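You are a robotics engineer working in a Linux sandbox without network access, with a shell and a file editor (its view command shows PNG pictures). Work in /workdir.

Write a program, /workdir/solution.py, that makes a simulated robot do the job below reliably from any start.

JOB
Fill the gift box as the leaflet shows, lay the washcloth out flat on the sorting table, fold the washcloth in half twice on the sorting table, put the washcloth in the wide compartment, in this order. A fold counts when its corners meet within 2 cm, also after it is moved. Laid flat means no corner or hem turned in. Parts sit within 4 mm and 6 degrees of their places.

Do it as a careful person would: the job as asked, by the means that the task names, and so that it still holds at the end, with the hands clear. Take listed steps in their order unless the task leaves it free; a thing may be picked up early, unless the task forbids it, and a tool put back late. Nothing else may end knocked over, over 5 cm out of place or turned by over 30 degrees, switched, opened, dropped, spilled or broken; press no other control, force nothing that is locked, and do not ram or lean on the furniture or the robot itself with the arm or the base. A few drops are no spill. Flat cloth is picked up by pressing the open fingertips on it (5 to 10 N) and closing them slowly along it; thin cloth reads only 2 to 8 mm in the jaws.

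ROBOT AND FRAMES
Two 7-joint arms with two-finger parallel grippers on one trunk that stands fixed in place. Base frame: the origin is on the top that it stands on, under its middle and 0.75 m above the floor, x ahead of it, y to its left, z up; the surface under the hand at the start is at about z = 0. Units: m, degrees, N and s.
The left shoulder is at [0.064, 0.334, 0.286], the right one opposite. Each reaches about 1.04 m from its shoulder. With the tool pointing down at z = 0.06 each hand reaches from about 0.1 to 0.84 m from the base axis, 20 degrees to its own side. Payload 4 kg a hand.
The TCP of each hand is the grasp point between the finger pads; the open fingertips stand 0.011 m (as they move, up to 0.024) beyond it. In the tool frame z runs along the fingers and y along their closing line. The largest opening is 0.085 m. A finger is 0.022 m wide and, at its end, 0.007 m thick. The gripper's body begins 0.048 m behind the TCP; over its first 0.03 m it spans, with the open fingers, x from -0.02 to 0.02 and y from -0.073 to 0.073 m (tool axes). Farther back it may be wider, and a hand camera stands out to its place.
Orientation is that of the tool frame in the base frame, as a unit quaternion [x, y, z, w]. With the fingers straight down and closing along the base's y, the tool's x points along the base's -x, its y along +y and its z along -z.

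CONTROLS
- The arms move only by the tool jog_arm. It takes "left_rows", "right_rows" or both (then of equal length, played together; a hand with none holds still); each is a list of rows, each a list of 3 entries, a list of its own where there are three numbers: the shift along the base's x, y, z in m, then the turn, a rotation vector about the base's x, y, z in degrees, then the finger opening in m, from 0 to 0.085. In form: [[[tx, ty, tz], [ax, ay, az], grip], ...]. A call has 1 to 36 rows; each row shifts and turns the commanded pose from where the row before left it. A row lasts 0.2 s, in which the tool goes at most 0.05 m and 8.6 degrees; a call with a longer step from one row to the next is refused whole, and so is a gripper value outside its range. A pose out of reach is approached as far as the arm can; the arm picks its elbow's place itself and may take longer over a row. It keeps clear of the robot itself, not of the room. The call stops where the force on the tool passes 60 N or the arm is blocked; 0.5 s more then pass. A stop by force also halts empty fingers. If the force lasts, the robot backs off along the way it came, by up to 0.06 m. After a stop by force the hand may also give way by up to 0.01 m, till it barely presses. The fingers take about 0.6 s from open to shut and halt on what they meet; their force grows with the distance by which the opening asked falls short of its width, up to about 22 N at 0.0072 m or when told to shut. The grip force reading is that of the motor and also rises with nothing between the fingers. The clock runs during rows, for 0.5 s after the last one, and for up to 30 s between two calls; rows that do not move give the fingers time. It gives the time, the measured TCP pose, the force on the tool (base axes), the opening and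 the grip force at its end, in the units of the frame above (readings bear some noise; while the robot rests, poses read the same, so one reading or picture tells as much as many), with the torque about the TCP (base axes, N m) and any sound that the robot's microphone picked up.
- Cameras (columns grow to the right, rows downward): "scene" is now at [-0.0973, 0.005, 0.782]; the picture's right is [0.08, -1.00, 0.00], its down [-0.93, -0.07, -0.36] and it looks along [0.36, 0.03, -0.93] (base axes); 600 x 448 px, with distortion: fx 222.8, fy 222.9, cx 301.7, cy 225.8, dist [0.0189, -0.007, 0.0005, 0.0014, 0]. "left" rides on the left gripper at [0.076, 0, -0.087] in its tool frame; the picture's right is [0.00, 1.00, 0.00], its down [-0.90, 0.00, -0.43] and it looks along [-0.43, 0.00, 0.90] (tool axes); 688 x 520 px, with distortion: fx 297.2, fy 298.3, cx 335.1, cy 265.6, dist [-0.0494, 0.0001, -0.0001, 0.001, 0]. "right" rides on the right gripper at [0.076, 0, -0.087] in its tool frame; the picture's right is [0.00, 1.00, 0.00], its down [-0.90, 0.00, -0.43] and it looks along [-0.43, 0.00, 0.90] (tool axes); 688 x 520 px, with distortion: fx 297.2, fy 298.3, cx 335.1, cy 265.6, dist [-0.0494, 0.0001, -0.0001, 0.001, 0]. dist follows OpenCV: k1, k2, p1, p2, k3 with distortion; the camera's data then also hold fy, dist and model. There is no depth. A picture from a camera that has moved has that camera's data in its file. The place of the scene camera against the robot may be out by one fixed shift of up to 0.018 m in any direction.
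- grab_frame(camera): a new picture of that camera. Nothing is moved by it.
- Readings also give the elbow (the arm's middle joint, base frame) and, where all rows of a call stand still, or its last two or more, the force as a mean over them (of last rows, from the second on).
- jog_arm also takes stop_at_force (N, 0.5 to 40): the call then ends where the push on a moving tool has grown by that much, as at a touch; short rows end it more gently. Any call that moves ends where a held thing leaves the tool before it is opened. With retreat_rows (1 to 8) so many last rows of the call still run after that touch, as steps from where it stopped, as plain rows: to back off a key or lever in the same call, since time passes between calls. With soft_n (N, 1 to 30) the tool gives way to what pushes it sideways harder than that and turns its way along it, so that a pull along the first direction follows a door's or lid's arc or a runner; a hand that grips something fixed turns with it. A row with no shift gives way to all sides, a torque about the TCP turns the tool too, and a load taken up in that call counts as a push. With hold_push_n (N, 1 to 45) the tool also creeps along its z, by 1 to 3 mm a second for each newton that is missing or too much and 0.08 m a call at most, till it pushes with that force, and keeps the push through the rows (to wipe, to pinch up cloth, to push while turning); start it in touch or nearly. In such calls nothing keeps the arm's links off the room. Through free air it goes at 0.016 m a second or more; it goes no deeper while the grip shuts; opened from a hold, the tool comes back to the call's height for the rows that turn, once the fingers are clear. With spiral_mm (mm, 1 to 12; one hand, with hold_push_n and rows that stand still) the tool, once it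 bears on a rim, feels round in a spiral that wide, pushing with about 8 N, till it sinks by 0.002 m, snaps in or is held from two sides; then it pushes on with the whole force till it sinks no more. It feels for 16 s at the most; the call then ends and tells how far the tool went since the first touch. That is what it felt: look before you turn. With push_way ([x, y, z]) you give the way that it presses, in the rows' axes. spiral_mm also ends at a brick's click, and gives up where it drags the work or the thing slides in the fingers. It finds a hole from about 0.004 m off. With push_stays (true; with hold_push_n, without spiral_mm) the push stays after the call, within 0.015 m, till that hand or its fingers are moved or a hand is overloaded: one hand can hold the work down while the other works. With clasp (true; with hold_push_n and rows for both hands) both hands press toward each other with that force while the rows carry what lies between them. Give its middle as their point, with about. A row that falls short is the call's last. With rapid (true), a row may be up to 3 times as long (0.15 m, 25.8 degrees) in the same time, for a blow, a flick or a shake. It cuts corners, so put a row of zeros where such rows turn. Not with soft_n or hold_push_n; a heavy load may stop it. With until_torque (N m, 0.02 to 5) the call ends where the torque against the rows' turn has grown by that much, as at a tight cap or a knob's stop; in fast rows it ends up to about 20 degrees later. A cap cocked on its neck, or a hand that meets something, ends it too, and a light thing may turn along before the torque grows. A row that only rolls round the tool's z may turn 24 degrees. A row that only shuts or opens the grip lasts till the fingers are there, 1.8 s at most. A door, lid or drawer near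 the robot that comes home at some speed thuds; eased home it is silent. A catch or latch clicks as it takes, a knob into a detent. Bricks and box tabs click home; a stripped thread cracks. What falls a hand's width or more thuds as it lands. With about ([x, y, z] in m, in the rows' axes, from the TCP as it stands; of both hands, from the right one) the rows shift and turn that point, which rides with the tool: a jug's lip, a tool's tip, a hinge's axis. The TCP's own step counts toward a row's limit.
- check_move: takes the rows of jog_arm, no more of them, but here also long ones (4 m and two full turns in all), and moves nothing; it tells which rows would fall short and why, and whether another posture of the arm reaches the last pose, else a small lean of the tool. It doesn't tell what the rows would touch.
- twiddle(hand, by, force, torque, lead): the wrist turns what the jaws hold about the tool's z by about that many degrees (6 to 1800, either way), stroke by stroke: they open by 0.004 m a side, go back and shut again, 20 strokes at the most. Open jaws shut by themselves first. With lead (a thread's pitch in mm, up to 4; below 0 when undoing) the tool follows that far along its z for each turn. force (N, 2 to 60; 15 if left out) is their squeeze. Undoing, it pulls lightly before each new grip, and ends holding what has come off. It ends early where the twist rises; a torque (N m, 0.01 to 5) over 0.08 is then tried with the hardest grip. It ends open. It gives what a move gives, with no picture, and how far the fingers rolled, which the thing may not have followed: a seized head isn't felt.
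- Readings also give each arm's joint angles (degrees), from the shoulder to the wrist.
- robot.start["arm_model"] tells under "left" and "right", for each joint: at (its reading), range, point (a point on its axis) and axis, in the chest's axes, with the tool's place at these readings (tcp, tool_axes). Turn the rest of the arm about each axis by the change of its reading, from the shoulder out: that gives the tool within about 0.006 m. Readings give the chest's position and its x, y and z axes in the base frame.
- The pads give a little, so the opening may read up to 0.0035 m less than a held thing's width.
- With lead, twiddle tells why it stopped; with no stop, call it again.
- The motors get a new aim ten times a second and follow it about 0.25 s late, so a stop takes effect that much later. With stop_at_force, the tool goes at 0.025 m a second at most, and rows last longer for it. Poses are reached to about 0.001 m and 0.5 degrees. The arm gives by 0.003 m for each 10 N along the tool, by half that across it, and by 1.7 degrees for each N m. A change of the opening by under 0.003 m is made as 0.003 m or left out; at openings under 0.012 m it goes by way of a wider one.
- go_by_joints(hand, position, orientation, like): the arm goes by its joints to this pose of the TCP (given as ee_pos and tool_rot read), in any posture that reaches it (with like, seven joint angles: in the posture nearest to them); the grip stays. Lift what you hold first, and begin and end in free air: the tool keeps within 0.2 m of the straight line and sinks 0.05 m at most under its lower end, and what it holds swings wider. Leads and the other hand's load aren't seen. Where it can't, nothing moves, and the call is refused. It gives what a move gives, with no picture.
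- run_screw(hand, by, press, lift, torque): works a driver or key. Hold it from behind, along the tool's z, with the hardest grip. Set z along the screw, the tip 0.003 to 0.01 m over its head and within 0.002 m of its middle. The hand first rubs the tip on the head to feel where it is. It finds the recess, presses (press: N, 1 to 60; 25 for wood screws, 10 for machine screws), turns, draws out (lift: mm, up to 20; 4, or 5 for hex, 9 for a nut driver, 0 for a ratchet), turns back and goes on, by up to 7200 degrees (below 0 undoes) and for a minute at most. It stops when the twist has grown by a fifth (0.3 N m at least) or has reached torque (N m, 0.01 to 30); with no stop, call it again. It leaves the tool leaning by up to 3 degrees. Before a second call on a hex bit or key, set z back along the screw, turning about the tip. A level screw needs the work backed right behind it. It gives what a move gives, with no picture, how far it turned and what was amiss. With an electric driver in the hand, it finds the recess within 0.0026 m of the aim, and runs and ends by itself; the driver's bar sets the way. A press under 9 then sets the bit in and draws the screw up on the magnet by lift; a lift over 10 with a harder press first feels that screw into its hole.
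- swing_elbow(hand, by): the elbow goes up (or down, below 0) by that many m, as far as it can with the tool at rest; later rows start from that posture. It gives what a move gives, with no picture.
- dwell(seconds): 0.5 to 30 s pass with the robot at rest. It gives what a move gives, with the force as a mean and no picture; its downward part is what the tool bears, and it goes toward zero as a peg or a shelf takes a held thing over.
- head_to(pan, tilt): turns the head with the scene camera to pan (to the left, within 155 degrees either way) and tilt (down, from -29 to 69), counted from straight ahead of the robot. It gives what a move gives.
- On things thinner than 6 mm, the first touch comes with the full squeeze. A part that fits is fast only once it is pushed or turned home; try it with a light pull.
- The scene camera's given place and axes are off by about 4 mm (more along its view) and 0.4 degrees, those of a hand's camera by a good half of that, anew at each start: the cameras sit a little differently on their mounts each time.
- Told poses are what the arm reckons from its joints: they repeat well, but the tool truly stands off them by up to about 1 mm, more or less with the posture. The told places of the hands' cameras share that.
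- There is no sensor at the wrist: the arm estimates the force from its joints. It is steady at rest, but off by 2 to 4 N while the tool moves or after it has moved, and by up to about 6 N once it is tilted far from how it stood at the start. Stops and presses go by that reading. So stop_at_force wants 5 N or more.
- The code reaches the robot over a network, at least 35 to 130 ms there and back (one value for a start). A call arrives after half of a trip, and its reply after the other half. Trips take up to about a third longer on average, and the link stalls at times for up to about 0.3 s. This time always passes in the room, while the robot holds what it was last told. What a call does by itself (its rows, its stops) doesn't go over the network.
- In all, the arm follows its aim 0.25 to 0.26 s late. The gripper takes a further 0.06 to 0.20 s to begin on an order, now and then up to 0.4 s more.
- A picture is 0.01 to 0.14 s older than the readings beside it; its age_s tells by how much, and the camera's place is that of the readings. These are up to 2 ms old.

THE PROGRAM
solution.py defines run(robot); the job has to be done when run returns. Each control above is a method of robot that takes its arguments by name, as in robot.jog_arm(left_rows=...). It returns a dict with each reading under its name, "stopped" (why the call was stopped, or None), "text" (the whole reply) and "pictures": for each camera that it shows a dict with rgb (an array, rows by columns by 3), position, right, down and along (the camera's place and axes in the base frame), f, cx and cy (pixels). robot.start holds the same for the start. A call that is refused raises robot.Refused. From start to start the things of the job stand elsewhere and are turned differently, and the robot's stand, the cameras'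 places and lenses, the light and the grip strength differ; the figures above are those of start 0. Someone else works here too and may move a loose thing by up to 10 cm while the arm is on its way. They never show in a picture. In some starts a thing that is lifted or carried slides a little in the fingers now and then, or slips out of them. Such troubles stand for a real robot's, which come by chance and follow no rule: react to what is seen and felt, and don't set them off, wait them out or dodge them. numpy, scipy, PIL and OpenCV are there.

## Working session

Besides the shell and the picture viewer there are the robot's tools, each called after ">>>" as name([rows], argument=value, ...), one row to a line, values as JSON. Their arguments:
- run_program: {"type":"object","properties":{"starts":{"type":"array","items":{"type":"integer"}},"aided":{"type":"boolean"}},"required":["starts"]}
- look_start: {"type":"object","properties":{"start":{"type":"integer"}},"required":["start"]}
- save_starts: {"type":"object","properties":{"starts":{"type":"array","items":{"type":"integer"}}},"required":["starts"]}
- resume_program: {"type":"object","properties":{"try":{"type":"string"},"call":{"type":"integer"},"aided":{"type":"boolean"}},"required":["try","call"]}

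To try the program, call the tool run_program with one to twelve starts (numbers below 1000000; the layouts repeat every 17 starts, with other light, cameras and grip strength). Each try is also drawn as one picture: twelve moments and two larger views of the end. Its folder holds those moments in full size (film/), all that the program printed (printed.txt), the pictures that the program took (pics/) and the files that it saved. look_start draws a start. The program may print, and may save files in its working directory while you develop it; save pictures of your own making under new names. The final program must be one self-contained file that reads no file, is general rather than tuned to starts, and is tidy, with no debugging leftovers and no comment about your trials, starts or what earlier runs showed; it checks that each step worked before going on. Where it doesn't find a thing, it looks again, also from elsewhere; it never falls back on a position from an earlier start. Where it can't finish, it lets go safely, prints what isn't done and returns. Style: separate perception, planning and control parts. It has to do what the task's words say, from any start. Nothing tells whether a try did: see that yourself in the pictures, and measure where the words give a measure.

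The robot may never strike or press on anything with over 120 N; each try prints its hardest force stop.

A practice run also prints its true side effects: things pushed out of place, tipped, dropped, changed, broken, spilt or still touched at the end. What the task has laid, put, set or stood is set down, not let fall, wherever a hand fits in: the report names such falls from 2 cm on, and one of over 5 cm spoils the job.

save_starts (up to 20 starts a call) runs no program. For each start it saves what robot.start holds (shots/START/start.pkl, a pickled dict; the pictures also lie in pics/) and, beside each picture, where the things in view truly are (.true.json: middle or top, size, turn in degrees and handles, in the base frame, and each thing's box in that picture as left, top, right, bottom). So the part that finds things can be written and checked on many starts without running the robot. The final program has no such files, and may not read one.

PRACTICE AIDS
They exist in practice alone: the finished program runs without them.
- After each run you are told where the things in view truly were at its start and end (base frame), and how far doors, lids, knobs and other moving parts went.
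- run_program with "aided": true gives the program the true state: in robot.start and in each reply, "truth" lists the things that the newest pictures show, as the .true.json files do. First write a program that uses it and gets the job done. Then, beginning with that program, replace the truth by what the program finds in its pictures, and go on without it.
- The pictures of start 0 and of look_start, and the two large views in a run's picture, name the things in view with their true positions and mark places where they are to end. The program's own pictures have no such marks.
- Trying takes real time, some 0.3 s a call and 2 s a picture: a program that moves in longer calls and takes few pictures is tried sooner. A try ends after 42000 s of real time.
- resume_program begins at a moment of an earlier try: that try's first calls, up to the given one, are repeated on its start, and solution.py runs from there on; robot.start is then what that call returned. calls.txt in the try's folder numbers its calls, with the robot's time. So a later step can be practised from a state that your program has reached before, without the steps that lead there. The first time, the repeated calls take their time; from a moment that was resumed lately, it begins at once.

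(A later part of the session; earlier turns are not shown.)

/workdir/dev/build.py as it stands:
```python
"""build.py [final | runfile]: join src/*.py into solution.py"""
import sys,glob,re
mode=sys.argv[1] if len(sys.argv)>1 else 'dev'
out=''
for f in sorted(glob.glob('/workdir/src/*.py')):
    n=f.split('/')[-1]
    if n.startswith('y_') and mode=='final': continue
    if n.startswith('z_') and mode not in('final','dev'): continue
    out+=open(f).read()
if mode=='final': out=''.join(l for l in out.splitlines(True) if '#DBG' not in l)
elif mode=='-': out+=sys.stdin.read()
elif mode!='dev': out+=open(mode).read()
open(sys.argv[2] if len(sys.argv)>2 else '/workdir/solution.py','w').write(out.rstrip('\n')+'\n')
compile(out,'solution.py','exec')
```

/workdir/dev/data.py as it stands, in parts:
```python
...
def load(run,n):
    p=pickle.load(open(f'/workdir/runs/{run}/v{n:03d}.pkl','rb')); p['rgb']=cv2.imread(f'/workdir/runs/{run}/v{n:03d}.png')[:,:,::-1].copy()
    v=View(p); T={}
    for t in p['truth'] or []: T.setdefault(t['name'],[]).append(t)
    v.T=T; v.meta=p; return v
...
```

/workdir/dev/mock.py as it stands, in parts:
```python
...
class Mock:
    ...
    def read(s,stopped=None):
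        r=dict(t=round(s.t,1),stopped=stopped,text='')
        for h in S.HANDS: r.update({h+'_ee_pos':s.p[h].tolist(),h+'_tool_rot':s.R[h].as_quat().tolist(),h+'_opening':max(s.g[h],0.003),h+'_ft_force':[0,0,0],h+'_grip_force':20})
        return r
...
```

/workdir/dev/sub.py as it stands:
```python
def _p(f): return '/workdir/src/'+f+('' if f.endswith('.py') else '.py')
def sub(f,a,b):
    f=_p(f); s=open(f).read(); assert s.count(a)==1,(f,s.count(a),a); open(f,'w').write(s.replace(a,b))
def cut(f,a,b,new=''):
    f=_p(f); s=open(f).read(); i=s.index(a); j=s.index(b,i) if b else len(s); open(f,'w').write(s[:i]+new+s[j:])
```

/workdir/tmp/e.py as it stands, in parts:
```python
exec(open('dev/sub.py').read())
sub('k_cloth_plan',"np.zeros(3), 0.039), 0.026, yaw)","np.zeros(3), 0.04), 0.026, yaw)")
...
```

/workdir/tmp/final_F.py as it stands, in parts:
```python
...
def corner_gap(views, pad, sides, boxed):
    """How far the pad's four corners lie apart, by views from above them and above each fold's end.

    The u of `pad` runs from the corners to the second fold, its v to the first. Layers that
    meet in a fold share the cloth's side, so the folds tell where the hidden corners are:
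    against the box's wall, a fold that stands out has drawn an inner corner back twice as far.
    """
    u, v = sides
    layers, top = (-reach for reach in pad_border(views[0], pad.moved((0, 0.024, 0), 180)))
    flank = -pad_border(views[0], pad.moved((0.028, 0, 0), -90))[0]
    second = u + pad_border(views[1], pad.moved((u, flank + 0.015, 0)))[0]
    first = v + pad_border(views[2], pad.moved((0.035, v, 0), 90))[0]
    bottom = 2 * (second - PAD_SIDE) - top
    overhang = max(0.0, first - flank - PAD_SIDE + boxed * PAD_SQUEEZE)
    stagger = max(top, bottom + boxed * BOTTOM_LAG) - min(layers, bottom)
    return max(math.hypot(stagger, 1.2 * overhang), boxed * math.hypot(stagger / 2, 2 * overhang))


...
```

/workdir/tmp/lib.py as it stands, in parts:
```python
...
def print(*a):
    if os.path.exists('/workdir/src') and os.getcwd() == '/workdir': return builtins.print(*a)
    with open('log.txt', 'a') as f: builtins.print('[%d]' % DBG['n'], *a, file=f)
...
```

View /workdir/tmp/a165.png

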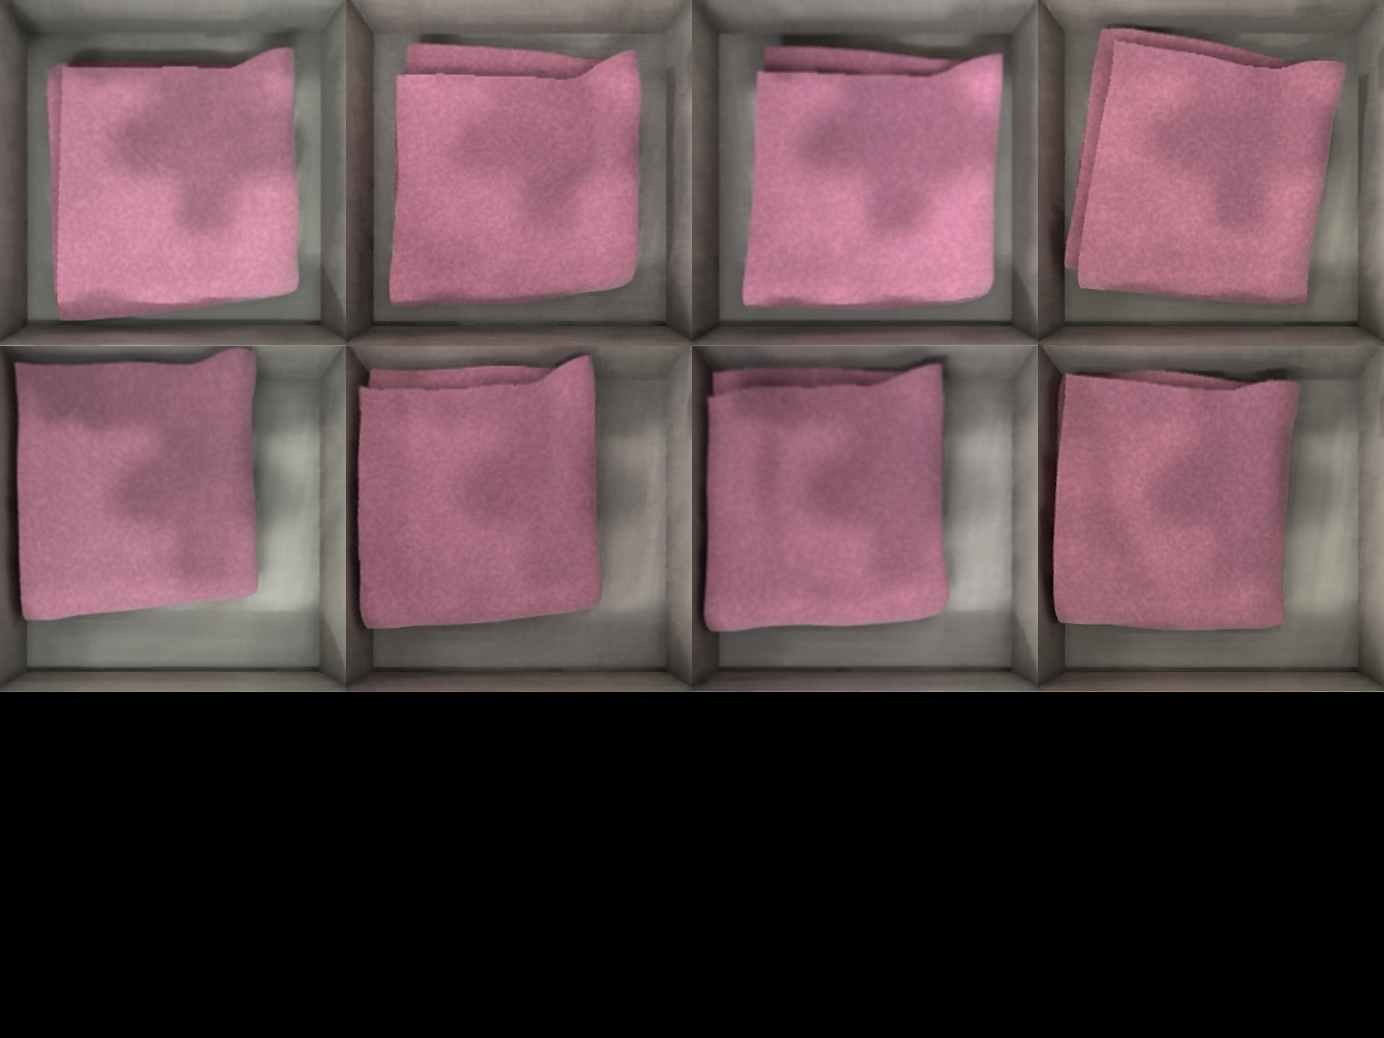

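```bash
cd /workdir && ls -t tmp/*.py | head -30; grep -l "g\*.pkl\|g%03d\|g???" tmp/*.py dev/*.py; ls runs/*/g*.pkl | cut -d/ -f2 | cut -d_ -f1 | sort | uniq -c; cat tmp/g152.py | head -16
```

```text
tmp/lib.py
tmp/w165.py
tmp/ver2.py
tmp/g165.py
tmp/final_F.py
tmp/t.py
tmp/r53.py
tmp/e.py
tmp/rej.py
tmp/pq.py
tmp/pr.py
tmp/pp.py
tmp/w159.py
tmp/yaw2.py
tmp/yaw.py
tmp/y257.py
tmp/m.py
tmp/g159.py
tmp/final_E.py
tmp/cal.py
tmp/w152.py
tmp/v152.py
tmp/final_D.py
tmp/r51.py
tmp/c242b.py
tmp/c242.py
tmp/r52.py
tmp/g152.py
tmp/final_C.py
tmp/r50.py
tmp/gapset.py
tmp/lib.py
tmp/pp.py
     26 125
     21 136
     26 143
import numpy as np
C={235:[[0.367, -0.264, 0.021], [0.354, -0.276, 0.036], [0.358, -0.273, 0.013], [0.368, -0.269, 0.016]],
236:[[0.362, -0.27, 0.039], [0.349, -0.281, 0.012], [0.369, -0.269, 0.016], [0.368, -0.267, 0.027]],
237:[[0.366, -0.266, 0.018], [0.366, -0.27, 0.013], [0.358, -0.273, 0.041], [0.368, -0.265, 0.025]],
238:[[0.376, -0.274, 0.019], [0.366, -0.267, 0.017], [0.358, -0.273, 0.027], [0.362, -0.269, 0.013]],
239:[[0.354, -0.277, 0.013], [0.358, -0.273, 0.03], [0.367, -0.266, 0.021], [0.363, -0.271, 0.015]],
240:[[0.321, -0.309, 0.028], [0.328, -0.305, 0.012], [0.329, -0.303, 0.017], [0.332, -0.301, 0.023]],
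243:[[0.368, -0.267, 0.018], [0.365, -0.266, 0.013], [0.357, -0.274, 0.033], [0.367, -0.264, 0.024]],
244:[[0.367, -0.267, 0.035], [0.353, -0.278, 0.013], [0.37, -0.268, 0.013], [0.371, -0.268, 0.018]],
245:[[0.363, -0.267, 0.023], [0.351, -0.279, 0.018], [0.359, -0.272, 0.013], [0.36, -0.27, 0.033]],
246:[[0.356, -0.275, 0.029], [0.363, -0.271, 0.013], [0.363, -0.269, 0.018], [0.369, -0.268, 0.021]]}
S=.5**.5
for k,c in C.items():
    c=np.array(c); c=c[np.argsort(c[:,2])]; ab=np.c_[S*(c[:,0]-c[:,1]),S*(c[:,0]+c[:,1]),c[:,2]]*1e3
    print(k,'xy %.1f 3d %.1f'%(np.linalg.norm((c[:,None]-c[None])[...,:2],axis=2).max()*1e3,np.linalg.norm(c[:,None]-c[None],axis=2).max()*1e3),(ab-[ab[:,0].min(),ab[:,1].max(),0]).round().astype(int).tolist())
```

```bash
cd /workdir && cat tmp/pp.py; echo ------; cat tmp/pq.py; echo ------; cat tmp/pr.py; ls -la tmp/*.pkl | tail
```

```text
exec(open('/workdir/dev/data.py').read())
import json,re
def pic(f):
    p=json.load(open(f[:-4]+'.json')); p['rgb']=cv2.imread(f)[:,:,::-1].copy(); return p
S=[]
for g in sorted(glob.glob('tmp/g1??.py')):
    r=g[5:8]; exec(open(g).read().split('S=.5')[0])
    for s in C:
        fs=sorted(glob.glob('runs/%s_start%d/pics/*right.png'%(r,s)),key=lambda f:int(os.path.basename(f).split('_')[0]))
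        W=[View(pic(f)) for f in fs[1:5]]
        fit=fit_box(W,spot_box(W[0],(0.38,-0.5)).frame,mount_free=True)
        V=[View(pic(f)).remounted(fit.mount) for f in fs[-5:]]
        c=np.array(C[s]); b,t=c[:,2].argmin(),c[:,2].argmax()
        o=[b,(b-1)%4,(b+2)%4,t] if (t-b)%4==1 else [b,(b+1)%4,(b+2)%4,t] if (t-b)%4==3 else np.argsort(c[:,2])
        S.append(dict(name=str(s),V=V,box=fit_box(V[1:2],fit.frame).frame,C=c[o]))
for f in sorted(glob.glob('runs/1[3-9][0-9]_*/log.txt')):
    r=f.split('/')[1]
    if int(r[:3])<136: continue
    for l in open(f):
        if 'GAP right' in l:
            n=int(l[1:l.index(']')]); V=[seen(r,k) for k in range(n-4,n+1)]; B=V[1].T['gift box'][0]
            o,y,_,c,_=pickle.load(open('runs/%s/g%03d.pkl'%(r,n),'rb'))
            S.append(dict(name=r[-3:],V=V,box=fit_box(V[1:2],Frame(at_height(B['centre'],0),B['yaw'])).frame,C=Frame(o,y).to_base(c/1e3)))
for d in S:
    d['L']=d['box'].to_local(d['C'])*1e3; d['ga']=np.ptp(d['L'][:,0]); d['gb']=np.ptp(d['L'][:,1]); d['g']=np.linalg.norm((d['L'][:,None]-d['L'])[...,:2],axis=2).max()
    d['room']=Room(); d['room'].box=d['box']
def tile(d,k):
    v=d['V'][k]; g=Grid(d['box'],(-0.095,0.095),(-0.025,0.15),0.00095); im=v.sample(v.rgb,g.points(0.026))[::-1,:,::-1]
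    im=cv2.convertScaleAbs(np.maximum(im/np.median(im.max(2))*260-110,0)); cv2.putText(im,'%s %.0f %.0f'%(d['name'],d['ga'],d['gb']),(60,100),0,0.42,(0,255,255),1); return im
if __name__=='__main__':
    S.sort(key=lambda d:-d['ga'])
    for k,n in ((0,'a'),(1,'b')):
        T=[tile(d,k) for d in S]; T+=[T[0]*0]*(-len(T)%7)
        cv2.imwrite('tmp/%s.png'%n,np.vstack([np.hstack(T[i:i+7]) for i in range(0,len(T),7)]))
------
__name__='x'; exec(open('tmp/pp.py').read())
R=[]
for d in S:
    V,room=d['V'],d['room']; f={}
    o=find_cloth(V[1],room,BOX_FLOOR+0.014); middle,sides=cloth_frame(o,room.box.yaw-90); pad=middle.moved((*(-sides/2),BOX_FLOOR+TWO_FOLDS-0.002))
    f['est']=corner_gap(V[2:],pad,sides,True)*1e3; la,top,bot,sec,fl,fi=DBG['gap']*1e3; c=pad.to_local(d['C'])*1e3
    f.update(la=la,top=top,sec=sec,fl=fl,fi=fi,c=c,name=d['name'],g=d['g'],ga=d['ga'])
    for v in (6,10,15,20,30): f['s%d'%v]=1e3*(sides[0]+pad_border(V[3],pad.moved((sides[0],(fl+v)/1e3,0)))[0])
    for v in (6,10,15): f['l%d'%v],f['t%d'%v]=(-1e3*x for x in pad_border(V[2],pad.moved((0,(fl+v)/1e3,0),180)))
    for u in (15,25,35,50): f['f%d'%u]=1e3*(sides[1]+pad_border(V[4],pad.moved(((la+u)/1e3,sides[1],0),90))[0])
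    for k in (0,1):
        o=find_cloth(V[k],room,BOX_FLOOR+0.014); m,s=cloth_frame(o,room.box.yaw-90); L=m.to_local(o.points)[:,:2]
        near=np.linalg.norm(L-L[L.sum(1).argmin()],axis=1)<0.04; f['n%d'%k]=1e3*(L[near].sum(1).min()-L[near].min(0).sum())
        row=abs(L[:,0]-L[near,0].min()-0.03)<0.005; f['w%d'%k]=1e3*np.ptp(L[row,1])
        row=abs(L[:,1]-L[near,1].min()-0.018)<0.005; f['h%d'%k]=1e3*np.ptp(L[row,0])
    R.append(f)
pickle.dump(R,open('tmp/pq.pkl','wb'))
------
import pickle,numpy as np
R=pickle.load(open('tmp/pq.pkl','rb')); F={k:np.array([r[k] for r in R]) for k in R[0]}; globals().update(F)
y=c[:,0,0]-c[:,1:,0].min(1)
def reg(tag,y,*X):
    A=np.c_[(np.ones(len(y)),)+X]; k=np.linalg.lstsq(A,y,rcond=None)[0]; r=y-A@k; print(tag,k.round(2),'sd %.2f max %.1f'%(r.std(),r.max())); return A@k
reg('old',y,top-la,sec-la-140)
for v in (6,10,15,20,30): reg(v,y,top-la,F['s%d'%v]-la-140)
reg('t10',y,t10-l10,s10-l10-140)
p=reg('s10+h0',y,top-la,s10-la-140,h0-140)
p=2*(s10-131)-top-la
for k in np.argsort(-p)[:18]: print(name[k],'p %.1f true %.0f g %.1f'%(p[k],y[k],g[k]))
z=c[:,:,1].max(1)-c[:,:,1].min(1)
reg('old',z,fi-fl-126)
for u in (15,25,35,50): reg(u,z,F['f%d'%u]-fl-126)
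reg('n0',z,fi-fl-126,n0); reg('n1',z,fi-fl-126,n1); reg('w0',z,fi-fl-126,w0-130)
for k in np.argsort(-z)[:8]: print(name[k],'z %.0f over %.1f %.1f n0 %.1f n1 %.1f w0 %.0f'%(z[k],fi[k]-fl[k]-126,f15[k]-fl[k]-126,n0[k],n1[k],w0[k]),c[k,:,1].round())
print(np.sort(n0).round(1)[-10:],np.sort(n1).round(1)[-10:])
-rw-r--r-- 1 agent agent 1472783 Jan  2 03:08 tmp/pads.pkl
-rw-r--r-- 1 agent agent  197073 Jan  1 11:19 tmp/pairs2.pkl
-rw-r--r-- 1 agent agent   35152 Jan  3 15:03 tmp/pq.pkl
-rw-r--r-- 1 agent agent 1236989 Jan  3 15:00 tmp/yaw.pkl
```

```bash
cd /workdir && python3 tmp/pq.py && cat > tmp/ps.py <<'E'
import pickle,numpy as np
R=pickle.load(open('tmp/pq.pkl','rb')); F={k:np.array([r[k] for r in R]) for k in R[0]}; globals().update(F)
low=np.array([[i for i in range(4) if i!=cc[:,2].argmax()] for cc in c])
y=np.array([cc[l,0].max()-cc[:,0].min() for cc,l in zip(c,low)])
def reg(tag,y,*X):
    A=np.c_[(np.ones(len(y)),)+X]; k=np.linalg.lstsq(A,y,rcond=None)[0]; r=y-A@k; print(tag,k.round(2),'sd %.2f max %.1f'%(r.std(),r.max())); return A@k
bot=2*(sec-131)-top
print(len(y))
reg('now',y,bot-la); reg('free',y,bot,la); reg('free3',y,sec-140,top,la); reg('free4',y,sec-140,top,la,h1-140); reg('free5',y,sec-140,top,la,l10,t10); reg('free6',y,sec-140,top,la,h0-140); reg('s30',y,sec-140,top,la,s30-sec)
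for k in np.argsort(-np.maximum(g,est))[:36]: print(name[k],'est %.1f g %.1f | y %.0f  bot %.1f la %.1f top %.1f sec %.1f h0 %.0f h1 %.0f n0 %.1f'%(est[k],g[k],y[k],bot[k],la[k],top[k],sec[k],h0[k],h1[k],n0[k]),c[k,:,0].round(),c[k,:,1].round())
E
python3 tmp/ps.py; grep -n "PAD_SIDE\b.*=\|BOTTOM_LAG.*=\|PAD_SQUEEZE.*=" src/*
```

```text
54
now [4.61 0.66] sd 4.51 max 12.7
free [ 3.17  0.68 -0.24] sd 4.39 max 12.6
free3 [20.53  1.25 -1.03 -0.12] sd 4.18 max 9.4
free4 [20.78  1.   -1.04  0.08  0.32] sd 4.16 max 9.2
free5 [22.01  1.34 -4.45  2.38 -2.47  3.31] sd 4.01 max 9.0
free6 [19.13  0.8  -0.99  0.25  0.43] sd 4.12 max 7.5
s30 [20.37  1.26 -1.05 -0.18 -0.73] sd 4.11 max 9.8
201 est 24.1 g 27.0 | y 20  bot 18.9 la 1.5 top 9.0 sec 145.0 h0 147 h1 141 n0 10.9 [23.  5.  2.  9.] [ 9. 29. 14. 10.]
236 est 18.9 g 23.6 | y 23  bot 19.8 la 5.5 top 11.0 sec 146.4 h0 144 h1 141 n0 11.1 [28.  6.  5. 11.] [10. 17. 15. 12.]
255 est 21.7 g 22.7 | y 23  bot 26.2 la 9.0 top 17.5 sec 152.8 h0 144 h1 142 n0 10.1 [34. 19. 11. 18.] [ 8. 13.  9.  8.]
196 est 20.6 g 21.6 | y 2  bot 4.2 la 2.0 top 16.0 sec 141.1 h0 139 h1 138 n0 15.4 [ 6.  4.  6. 16.] [11. 26.  7.  7.]
204 est 21.2 g 17.8 | y 18  bot 20.2 la 3.5 top 15.5 sec 148.8 h0 149 h1 144 n0 11.7 [22. 10.  4. 15.] [10. 15. 12. 10.]
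202 est 21.1 g 13.6 | y 13  bot 16.8 la 2.0 top 12.0 sec 145.4 h0 146 h1 145 n0 10.6 [17. 14.  4. 11.] [15. 14. 13. 17.]
250 est 16.5 g 20.9 | y 8  bot 12.4 la 1.0 top 12.0 sec 143.2 h0 144 h1 140 n0 14.2 [ 9.  2.  3. 11.] [ 9. 28. 14.  9.]
244 est 19.9 g 20.6 | y 20  bot 18.7 la 3.5 top 7.5 sec 144.1 h0 144 h1 143 n0 15.3 [25.  6.  5.  7.] [ 9. 15. 15. 12.]
262 est 17.1 g 20.5 | y 20  bot 22.6 la 10.0 top 13.5 sec 149.0 h0 144 h1 142 n0 7.6 [17. 34. 15. 13.] [11.  8.  8.  9.]
191 est 20.3 g 15.3 | y 15  bot 16.3 la 1.2 top 9.5 sec 143.9 h0 147 h1 142 n0 9.2 [18.  7.  3. 10.] [16. 13. 12. 16.]
195 est 20.3 g 13.0 | y 10  bot 17.5 la 3.0 top 13.5 sec 146.5 h0 146 h1 142 n0 8.3 [14.  5.  4. 13.] [12. 21. 15. 12.]
208 est 19.9 g 12.7 | y 10  bot 15.9 la 0.5 top 16.0 sec 147.0 h0 150 h1 146 n0 3.8 [14.  7.  5. 17.] [14. 14. 14. 13.]
197 est 19.3 g 16.6 | y 12  bot 5.8 la 2.0 top 18.5 sec 143.2 h0 145 h1 141 n0 12.3 [11. 15.  4. 19.] [ 9.  7. 17. 12.]
203 est 18.4 g 9.2 | y 6  bot 16.1 la 3.5 top 11.5 sec 144.8 h0 146 h1 144 n0 6.9 [13.  6.  6. 12.] [13. 16. 12. 19.]
238 est 13.6 g 18.0 | y 6  bot 7.0 la 0.5 top 12.5 sec 140.7 h0 141 h1 140 n0 13.9 [ 7.  1.  3. 13.] [11. 25. 13. 11.]
235 est 17.0 g 17.7 | y 13  bot 8.5 la 1.0 top 18.0 sec 144.3 h0 144 h1 142 n0 11.8 [14.  4.  1. 19.] [18. 23. 19. 17.]
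253 est 13.8 g 17.7 | y 2  bot 6.1 la 4.0 top 17.2 sec 142.7 h0 139 h1 138 n0 6.3 [ 6.  4.  6. 22.] [17. 17. 16. 15.]
193 est 15.8 g 17.7 | y 7  bot 9.8 la 5.5 top 20.5 sec 146.2 h0 145 h1 141 n0 6.5 [14. 11.  7. 25.] [17. 16. 16. 14.]
192 est 17.6 g 17.0 | y 17  bot 12.3 la -0.5 top 11.5 sec 142.9 h0 143 h1 142 n0 7.8 [17. 14. -0. 11.] [11. 11. 12. 11.]
194 est 17.6 g 15.6 | y 16  bot 15.3 la 3.0 top 18.0 sec 147.7 h0 147 h1 144 n0 9.2 [20. 13.  4. 19.] [10. 12. 12. 10.]
206 est 17.5 g 10.4 | y 9  bot 14.0 la 2.5 top 13.5 sec 144.8 h0 146 h1 141 n0 11.0 [12.  4.  3. 13.] [14. 16. 11. 10.]
270 est 17.5 g 13.4 | y 13  bot 15.0 la 2.5 top 12.0 sec 144.5 h0 147 h1 139 n0 5.8 [18.  5.  6. 13.] [ 9. 12.  9. 15.]
248 est 17.4 g 10.0 | y 7  bot 13.3 la 1.0 top 12.0 sec 143.6 h0 145 h1 141 n0 5.4 [13.  6.  7. 12.] [10.  8.  9. 16.]
260 est 17.4 g 15.0 | y 4  bot 5.1 la 1.0 top 16.5 sec 141.8 h0 144 h1 141 n0 7.9 [ 6.  2.  2. 17.] [14. 16. 15. 13.]
247 est 17.2 g 13.0 | y 11  bot 14.6 la 2.0 top 17.5 sec 147.0 h0 148 h1 146 n0 2.7 [15. 13.  5. 17.] [6. 5. 5. 8.]
246 est 17.2 g 14.8 | y 6  bot 5.3 la 1.7 top 17.5 sec 142.4 h0 145 h1 142 n0 11.3 [11. 10.  5. 19.] [6. 5. 8. 4.]
199 est 17.1 g 16.3 | y 8  bot 11.2 la 2.0 top 18.0 sec 145.6 h0 146 h1 143 n0 8.0 [10.  6.  3. 19.] [ 9. 14.  9.  8.]
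266 est 17.1 g 13.6 | y 8  bot 14.1 la 1.5 top 14.5 sec 145.3 h0 144 h1 143 n0 5.6 [10.  3.  4. 16.] [6. 8. 6. 6.]
264 est 17.1 g 14.9 | y 4  bot -1.6 la 1.0 top 15.5 sec 138.0 h0 136 h1 138 n0 7.1 [ 5.  6.  2. 17.] [17. 23. 17. 15.]
239 est 14.0 g 17.0 | y 17  bot 10.5 la 1.0 top 11.5 sec 142.0 h0 143 h1 140 n0 10.0 [18.  7.  1. 12.] [15. 17. 17. 15.]
254 est 14.7 g 17.0 | y 8  bot 13.5 la 5.0 top 17.2 sec 146.4 h0 145 h1 140 n0 9.0 [13.  5.  5. 17.] [10. 23. 11. 10.]
268 est 16.9 g 17.0 | y 12  bot 13.0 la 1.5 top 18.0 sec 146.5 h0 146 h1 145 n0 7.8 [16. 12.  4. 21.] [13. 12. 12. 12.]
210 est 16.0 g 17.0 | y 12  bot 4.4 la 1.5 top 17.5 sec 141.9 h0 142 h1 142 n0 6.2 [ 6. 15.  3. 20.] [13. 12. 13. 12.]
245 est 5.0 g 17.0 | y 17  bot 2.9 la 3.5 top 7.7 sec 136.3 h0 141 h1 135 n0 6.4 [11. 22.  5.  9.] [20. 18. 20. 19.]
237 est 16.7 g 12.8 | y 5  bot 11.2 la 4.5 top 18.5 sec 145.9 h0 144 h1 142 n0 8.5 [11.  8.  6. 18.] [18. 16. 16. 14.]
200 est 15.7 g 16.3 | y 16  bot 13.7 la 2.5 top 7.0 sec 141.4 h0 140 h1 140 n0 10.6 [22. 12.  8.  5.] [15. 23. 16. 17.]
src/h_cloth_seen.py:10:PAD_SIDE = 0.131
src/h_cloth_seen.py:12:PAD_SQUEEZE = 0.005
src/h_cloth_seen.py:14:BOTTOM_LAG = 0.0045
```

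```bash
cd /workdir && for r in 147 148 152 159 165; do echo "== $r"; cat runs/${r}_*/printed.txt | sed -e 's/row [0-9]* (\(left\|right\) hand)/row/' | cut -c1-90 | sort | uniq -c | sort -rn; done; sed -n 1,18p src/h_cloth_seen.py
```

```text
== 147
     17 Flattening starts over: no side corner landed in the open
     12 Done: the box is filled and the folded washcloth lies in its wide compartment.
     11 Flattening starts over: stopped in row: the held thing left the tool; the commanded pose i
      6 Folding starts over: the corners do not meet
      6 Flattening starts over: the cloth slipped out of the fingers
      2 The short strip needs another try: it does not go in
      2 Flattening starts over: the cloth is no longer where it was seen
      1 The yellow jar needs another try: stopped in row: the held thing left the tool; the comman
      1 The orange jar needs another try: stopped in row: the held thing left the tool; the comman
      1 The long strip needs another try: stopped in row: the held thing left the tool; the comman
      1 The green jar needs another try: it is not in the fingers
      1 Folding starts over: the folds have come apart
      1 Folding starts over: stopped in row: the held thing left the tool; the commanded pose is n
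      1 Flattening starts over: the right arm fell short
      1 Flattening starts over: the left arm fell short
      1 Flattening starts over: the hands do not hold the ends of one hem
      1 Flattening starts over: no corner of the cloth is in sight
      1 Flattening starts over: no corner came free
== 148
     11 Done: the box is filled and the folded washcloth lies in its wide compartment.
      5 The long strip needs another try: the long strip is not in sight
      4 Flattening starts over: no side corner landed in the open
      3 Folding starts over: the corners do not meet
      3 Flattening starts over: stopped in row: the held thing left the tool; the commanded pose i
      3 Flattening starts over: no corner of the cloth is in sight
      2 Flattening starts over: the cloth is no longer where it was seen
      2 Flattening starts over: no corner came free
      1 The yellow jar needs another try: it does not stand in its place
      1 The short strip needs another try: it does not go in
      1 The long strip needs another try: it is not in the fingers
      1 The blue jar needs another try: stopped in row: the held thing left the tool; the commande
      1 Not done: fill the gift box; lay the washcloth flat, fold it twice and put it in the box (
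      1 Folding starts over: stopped in row: the held thing left the tool; the commanded pose is n
      1 Flattening starts over: the hands do not hold the ends of one hem
== 152
     10 Done: the box is filled and the folded washcloth lies in its wide compartment.
      6 The short strip needs another try: the short strip is not in sight
      5 The blue jar needs another try: the blue jar is not in sight
      5 The blue jar needs another try: stopped in row: the held thing left the tool; the commande
      4 Folding starts over: the corners do not meet
      3 The long strip needs another try: it does not go in
      3 Flattening starts over: no side corner landed in the open
      2 The short strip needs another try: it does not go in
      2 Not done: fill the gift box; lay the washcloth flat, fold it twice and put it in the box (
      2 Flattening starts over: the right arm fell short
      2 Flattening starts over: the cloth is no longer where it was seen
      1 The yellow jar needs another try: stopped in row: the held thing left the tool; the comman
      1 The short strip needs another try: it catches on the rim
      1 The purple jar needs another try: it is not in the fingers
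      1 The pink jar needs another try: stopped in row: the held thing left the tool; the commande
      1 The long strip needs another try: the long strip is not in sight
      1 The green jar needs another try: stopped in row: the held thing left the tool; the command
      1 Flattening starts over: the cloth slipped out of the fingers
== 159
     11 Done: the box is filled and the folded washcloth lies in its wide compartment.
     10 Flattening starts over: stopped in row: the held thing left the tool; the commanded pose i
      9 Folding starts over: the corners do not meet
      8 Flattening starts over: no side corner landed in the open
      6 Flattening starts over: no corner of the cloth is in sight
      5 Flattening starts over: no corner came free
      4 Flattening starts over: the cloth slipped out of the fingers
      3 Flattening starts over: the fingers did not catch the cloth
      2 The short strip needs another try: stopped in row: the held thing left the tool; the comma
      2 Flattening starts over: the left arm fell short
      1 The yellow jar needs another try: stopped in row: the held thing left the tool; the comman
      1 The short strip needs another try: it does not go in
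      1 The purple jar needs another try: stopped in row: the held thing left the tool; the comman
      1 The orange jar needs another try: stopped in row: the held thing left the tool; the comman
      1 The long strip needs another try: the right arm fell short
      1 The long strip needs another try: the long strip is not in sight
      1 The long strip needs another try: the box is not in sight
      1 The long strip needs another try: something is in the fingers' way
      1 The long strip needs another try: it is not in the fingers
      1 The long strip needs another try: it does not go in
      1 The blue jar needs another try: stopped in row: the held thing left the tool; the commande
      1 The blue jar needs another try: it is not in the fingers
      1 Not done: fill the gift box; lay the washcloth flat, fold it twice and put it in the box (
      1 Folding starts over: the cloth slipped out of the fingers
      1 Folding starts over: stopped in row: the held thing left the tool; the commanded pose is n
      1 Flattening starts over: the hands do not hold the ends of one hem
      1 Flattening starts over: the cloth is no longer where it was seen
== 165
     12 Done: the box is filled and the folded washcloth lies in its wide compartment.
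     11 Flattening starts over: no side corner landed in the open
      8 Folding starts over: the corners do not meet
      8 Flattening starts over: stopped in row: the held thing left the tool; the commanded pose i
      3 Flattening starts over: the cloth slipped out of the fingers
      2 The short strip needs another try: it does not go in
      2 Folding starts over: stopped in row: the held thing left the tool; the commanded pose is n
      2 Flattening starts over: the left arm fell short
      2 Flattening starts over: the hands do not hold the ends of one hem
      2 Flattening starts over: the cloth is no longer where it was seen
      1 The short strip needs another try: it catches on the rim
      1 The green jar needs another try: stopped in row: the held thing left the tool; the command
      1 The blue jar needs another try: it is not in the fingers
      1 Flattening starts over: the right arm fell short
# ======================================================================================
# Perception: the washcloth
# ======================================================================================

PINK = 0.26
END_FROM_FOLD = 0.066
# Heights at which the rim of the folded cloth shows.
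ONE_FOLD, TWO_FOLDS = 0.011, 0.02
# From the hems to the outside of either fold, where the corners meet.
PAD_SIDE = 0.131
# By so much the pad is narrower once it has been pushed against the box's wall.
PAD_SQUEEZE = 0.005
# By so much more the bottom layer may then lag behind, held back by the box's floor.
BOTTOM_LAG = 0.0045


@dataclass
class Corner:
```

```bash
cd /workdir && sed -n 1,170p src/p_cloth_job.py; grep -n "fell short" -B25 -A6 src/c_control.py
```

```text
# ======================================================================================
# The job: the washcloth
# ======================================================================================

class ClothWork(Worker):

    def check_held(self, *hands):
        if not all(map(self.arms.grips_something, hands)):
            raise Failed("the cloth slipped out of the fingers")

    def survey(self, hand, target, height=0.38, z=0.004, yaws=(45, 225, 135, 90, 180, 270)):
        """The cloth's whole outline, looked for at `target` first and then elsewhere."""
        for attempt in range(4):
            pose = plan_view(self.room, hand, at_height(target, 0), height, yaws)
            outline = find_cloth(self.look_from(hand, pose), self.room, z)
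            log_outline(self.arms, hand, outline) #DBG
            if outline is not None and (outline.whole or attempt > 1):
                return outline
            if outline is None:
                outline = find_cloth(self.arms.look("scene"), self.room)
            if outline is not None:
                target = outline.centre
            height, yaws = height + 0.03, yaws[1:] + yaws[:1]
        raise Failed("the washcloth is not in sight")

    def gets_at(self, hand, pinch):
        return self.arms.can_follow({hand: [pinch.pose(pinch.opening, z) for z in (0.1, 0.0)]})

    def pinch(self, hand, pinch, corner=True, z=0.004):
        """Take the rim; a last look from close above corrects the aim at a corner."""
        above = pinch.pose(pinch.opening, pinch.height + 0.053)
        outline = find_cloth(self.look_from(hand, above), self.room, z)
        log_outline(self.arms, hand, outline) #DBG
        if outline is None or min(span(p, pinch.point) for p in outline.points) > 0.02:
            raise Failed("the cloth is no longer where it was seen")
        seen = outline.corner_near(pinch.point, 0.015) if corner else None
        return self.gather(hand, replace(pinch, point=seen.point) if seen else pinch)

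    def gather(self, hand, pinch):
        """Press the open fingers on the cloth and close them along it."""
        arms = self.arms
        for slant in (0, 6):
            pinch = replace(pinch, lean=pinch.lean + unit(pinch.inward) * slant)
            arms.go(hand, pinch.pose(pinch.opening, pinch.height))
            if not arms.probe({hand: pinch.pose(pinch.opening, -0.008)}):
                raise Failed("the fingers did not meet the table")
            z = arms.pose(hand).tip[2] #DBG
            openings = [*np.linspace(pinch.opening, 0.38 * pinch.opening, 4), 0.0, 0.0]
            arms.press(hand, [pinch.pose(opening) for opening in openings], force=8.0)
            print("  pinched", hand, "z %.4f" % z, "op", arms.opening(hand), "gf", arms.reading[hand + "_grip_force"], "lean", np.round(pinch.lean), true_gap(arms.pose(hand).tip)) #DBG
            if arms.grips_something(hand):
                return pinch
            arms.go(hand, arms.pose(hand).raised(0.015))
        raise Failed("the fingers did not catch the cloth")

    def let_go(self, *hands, opening=0.025):
        """Open the hands where they are and lift them off."""
        poses = {hand: self.arms.pose(hand).opened(opening) for hand in hands}
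        with suppress(Stopped):
            self.arms.move({hand: [pose, pose, pose.raised(max(0.0, 0.1 - pose.p[2]))]
                            for hand, pose in poses.items()})

    def give_up_hold(self):
        """Lower what the hands still hold onto the table, as far as they can, and let go."""
        paths = {}
        for hand in filter(self.arms.grips_something, HANDS):
            pose = self.arms.pose(hand)
            tip = self.spread.at(SIDE[hand] * 0.085, 0.03, 0.04)
            low = plan_pose(self.room, hand, tip, pose.yaw, grips=(0.025,))
            if low is not None and pose.p[2] > 0.08:
                low = low.opened(0.0)
                paths[hand] = [low.raised(pose.p[2] - low.p[2]), low]
        with suppress(Stopped):
            if paths:
                self.arms.move(paths, step=0.03)
        for hand in HANDS:
            self.let_go(hand)

    def first_pinch(self, outline, tried):
        """A pinch for the left hand at the most corner-like place of a crumpled cloth."""
        def promise(corner):
            return (min(corner.flaw, 2.5) - 15 * span(corner.point, outline.centre)
                    + 3 * sum(span(corner.point, point) < 0.02 for point in tried))

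        places = [(corner.point, corner.inward) for corner in sorted(outline.corners, key=promise)]
        for index in range(0, len(outline.points), 15):
            middle, way = outline.line(index, -0.015, 0.015)
            places.append((middle, bearing(way) + 90))
        for point, inward in places:
            pinch = plan_pinch(self.room, "left", point, inward, lambda pinch: 0 < pinch.yaw < 200)
            if pinch and self.gets_at("left", pinch):
                tried.append(point)
                return pinch
        raise Failed("the cloth lies where no hand gets at it")

    def outline_at(self, hand, target, height, yaws):
        pose = plan_view(self.room, hand, at_height(target, 0), height, yaws)
        outline = find_cloth(self.look_from(hand, pose), self.room)
        log_outline(self.arms, hand, outline) #DBG
        if outline is None or not outline.corners:
            raise Failed("no corner of the cloth is in sight")
        return outline

    def trail(self, pinch):
        """Hang the cloth from the left hand and draw it out; returns its outline and far end."""
        arms, way = self.arms, self.lane[1]
        self.park("right")
        self.pinch("left", pinch)
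        poses = plan_trail(self.room, self.lane)
        start = arms.pose("left")
        lift = start.blend(poses[0], 0.4)
        arms.go("left", start.raised(0.04), lift.raised(0.3 - lift.p[2]), poses[0], step=0.035)
        arms.wait(0.6)
        arms.go("left", *poses[1:], step=0.03)
        self.check_held("left")
        held = arms.pose("left").tip
        outline = self.outline_at("right", held + unit(way) * 0.28, 0.25, [way + 90, way + 270])
        end = max(outline.corners, key=lambda corner: span(corner.point, held) - 0.01 * corner.flaw)
        print(" trail length %.3f" % span(end.point, held), "held", true_gap(held), "end", true_gap(end.point), "flaw %.1f" % end.flaw) #DBG
        return outline, end

    def take_corner_and_flank(self, pinch):
        """End with a corner in the left hand and the rim near the opposite one in the right.

        What hangs lowest is always a corner, and from a corner the cloth trails longest.
        """
        for attempt in range(5):
            outline, end = self.trail(pinch)
            held = self.arms.pose("left").tip
            if span(end.point, held) > (0.3 if attempt else 0.33):
                for pinch in plan_flank_pinches(self.room, outline, end, held):
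                    if self.gets_at("right", pinch):
                        return self.pinch("right", pinch, corner=False)
            self.park("right")
            self.let_go("left")
            pinch = plan_pinch(self.room, "left", end.point, end.inward,
                               lambda pinch: 0 < pinch.yaw < 200)
            if pinch is None:
                break
        raise Failed("no corner came free")

    def draw_out_hem(self, pinch):
        """Get both ends of a hem into the hands; returns the yaws that may leave it untwisted."""
        arms, spread = self.arms, self.spread
        pinch = self.take_corner_and_flank(pinch)
        paths = plan_drape(self.room, spread, max(pinch.yaw + spread.yaw - self.lane[1], 65))
        self.lift({hand: paths[hand][:2] for hand in HANDS})
        arms.move({hand: paths[hand][2:] for hand in HANDS}, step=0.025)
        self.let_go("right")
        self.check_held("left")
        held = arms.pose("left").tip
        outline = self.outline_at("right", spread.at(0.015, 0.05), 0.22, [spread.yaw + 180])
        for corner in sorted(outline.corners, key=lambda corner: 0.015 * corner.flaw
                             - spread.to_local(corner.point)[1]):
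            length = span(corner.point, held)
            print("   apex", ab(corner.point), "len %.3f ang %.0f flaw %.1f" % (length, corner.angle, corner.flaw), true_gap(corner.point)) #DBG
            if corner.flaw < 2 and 0.18 < length < CLOTH_SIDE + 0.01 and spread.to_local(corner.point)[1] > 0:
                plan = plan_hem_pinch(self.room, "right", corner, held, spread)
                if plan:
                    self.pinch("right", plan[0])
                    return [{"left": spread.yaw + turn, "right": plan[1]} for turn in (0, 180)]
        raise Failed("no side corner landed in the open")

    def take_free_hem(self, outline):
        """Take both ends of a hem that lies open on the leaflet's side, if there is one."""
        for right, left in free_hems(outline):
            if abs(wrap(bearing(right.point - left.point) - self.spread.yaw)) > 50:
                continue
            plans = {"left": plan_hem_pinch(self.room, "left", left, right.point, self.spread),
                     "right": plan_hem_pinch(self.room, "right", right, left.point, self.spread)}
74-                for a, b in zip(starts, leg))
75-            for poses, a, b in zip(steps.values(), starts, leg):
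76-                poses += [a.blend(b, (k + 1) / count) for k in range(count)]
77-        return steps
78-
79-    @staticmethod
80-    def _rows(poses):
81-        return [[(b.p - a.p).tolist(), turn_between(a, b).tolist(), float(b.grip)]
82-                for a, b in zip(poses, poses[1:])]
83-
84-    def _play(self, steps, **options):
85-        """One call. Returns why it ended early, or None."""
86-        rows = {hand + "_rows": self._rows(poses) for hand, poses in steps.items()}
87-        self.reading = self._call("jog_arm", **rows, **options)
88-        trouble = self.reading["stopped"]
89-        for hand, poses in steps.items():
90-            now = self.pose(hand)
91-            nearest = min(poses[::-1], key=lambda q: np.linalg.norm(q.p - now.p)
92-                          + 0.002 * abs(wrap(q.yaw - now.yaw)))
93-            self.yaw[hand] = nearest.yaw
94-            self.aim[hand] = self.pose(hand) if trouble else poses[-1]
95-            self.grip[hand] = nearest.grip if trouble else poses[-1].grip
96-            slack = 0.3 if "out of reach" in self.reading["text"] else 1.0
97-            if not trouble and (np.linalg.norm(poses[-1].p - now.p) > self.ARRIVED * slack
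98-                                or np.linalg.norm(turn_between(now, poses[-1])) > 12 * slack):
99:                trouble = f"the {hand} arm fell short"
100-        log_jog(self, steps, trouble) #DBG
101-        return trouble
102-
103-    def move(self, paths, step=0.045, **options):
104-        """Follow `paths` ({hand: [poses]}) at `step` metres a row; raises Stopped."""
105-        steps = self._steps(paths, step)
```

```bash
cd /workdir && python3 - <<'E'
exec(open('dev/sub.py').read())
sub('h_cloth_seen','''    stagger = max(top, bottom + boxed * BOTTOM_LAG) - min(layers, bottom)
''','''    stagger = max(top - min(layers, bottom), bottom + BOTTOM_LAG if boxed else bottom - layers)
''')
sub('h_cloth_seen','''# By so much more the bottom layer may then lag behind, held back by the box's floor.
BOTTOM_LAG = 0.0045''','''# By so much more the bottom layer may then lag behind the outline, held back by the box's floor.
BOTTOM_LAG = 0.0015''')
E
cp tmp/pq.pkl tmp/pq_old.pkl; python3 tmp/pq.py && python3 - <<'E'
import pickle,numpy as np
for f in ('tmp/pq_old.pkl','tmp/pq.pkl'):
    R=pickle.load(open(f,'rb'))
    for lim in (17.5,18,19,20):
        rej=[r['est']>lim or r['n0']>lim-4 for r in R]
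        print(f,lim,'missed',[r['name'] for r,x in zip(R,rej) if r['g']>20 and not x],'false',sum(x and r['g']<=20 for r,x in zip(R,rej)),'worst passed %.1f'%max(r['g'] for r,x in zip(R,rej) if not x))
E
python3 dev/build.py final && python3 tmp/unused.py; cp solution.py tmp/final_G.py; diff tmp/final_F.py solution.py; python3 -c "import solution"
```

```text
tmp/pq_old.pkl 17.5 missed ['262'] false 13 worst passed 20.5
tmp/pq_old.pkl 18 missed ['262'] false 8 worst passed 20.5
tmp/pq_old.pkl 19 missed ['236', '250', '262'] false 6 worst passed 23.6
tmp/pq_old.pkl 20 missed ['236', '244', '250', '262'] false 4 worst passed 23.6
tmp/pq.pkl 17.5 missed [] false 9 worst passed 17.7
tmp/pq.pkl 18 missed [] false 7 worst passed 18.0
tmp/pq.pkl 19 missed ['250'] false 4 worst passed 20.9
tmp/pq.pkl 20 missed ['250'] false 3 worst passed 20.9
unused def run 2723
873,874c873,874
< # By so much more the bottom layer may then lag behind, held back by the box's floor.
< BOTTOM_LAG = 0.0045
---
> # By so much more the bottom layer may then lag behind the outline, held back by the box's floor.
> BOTTOM_LAG = 0.0015
1050c1050
<     stagger = max(top, bottom + boxed * BOTTOM_LAG) - min(layers, bottom)
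---
>     stagger = max(top - min(layers, bottom), bottom + BOTTOM_LAG if boxed else bottom - layers)
```

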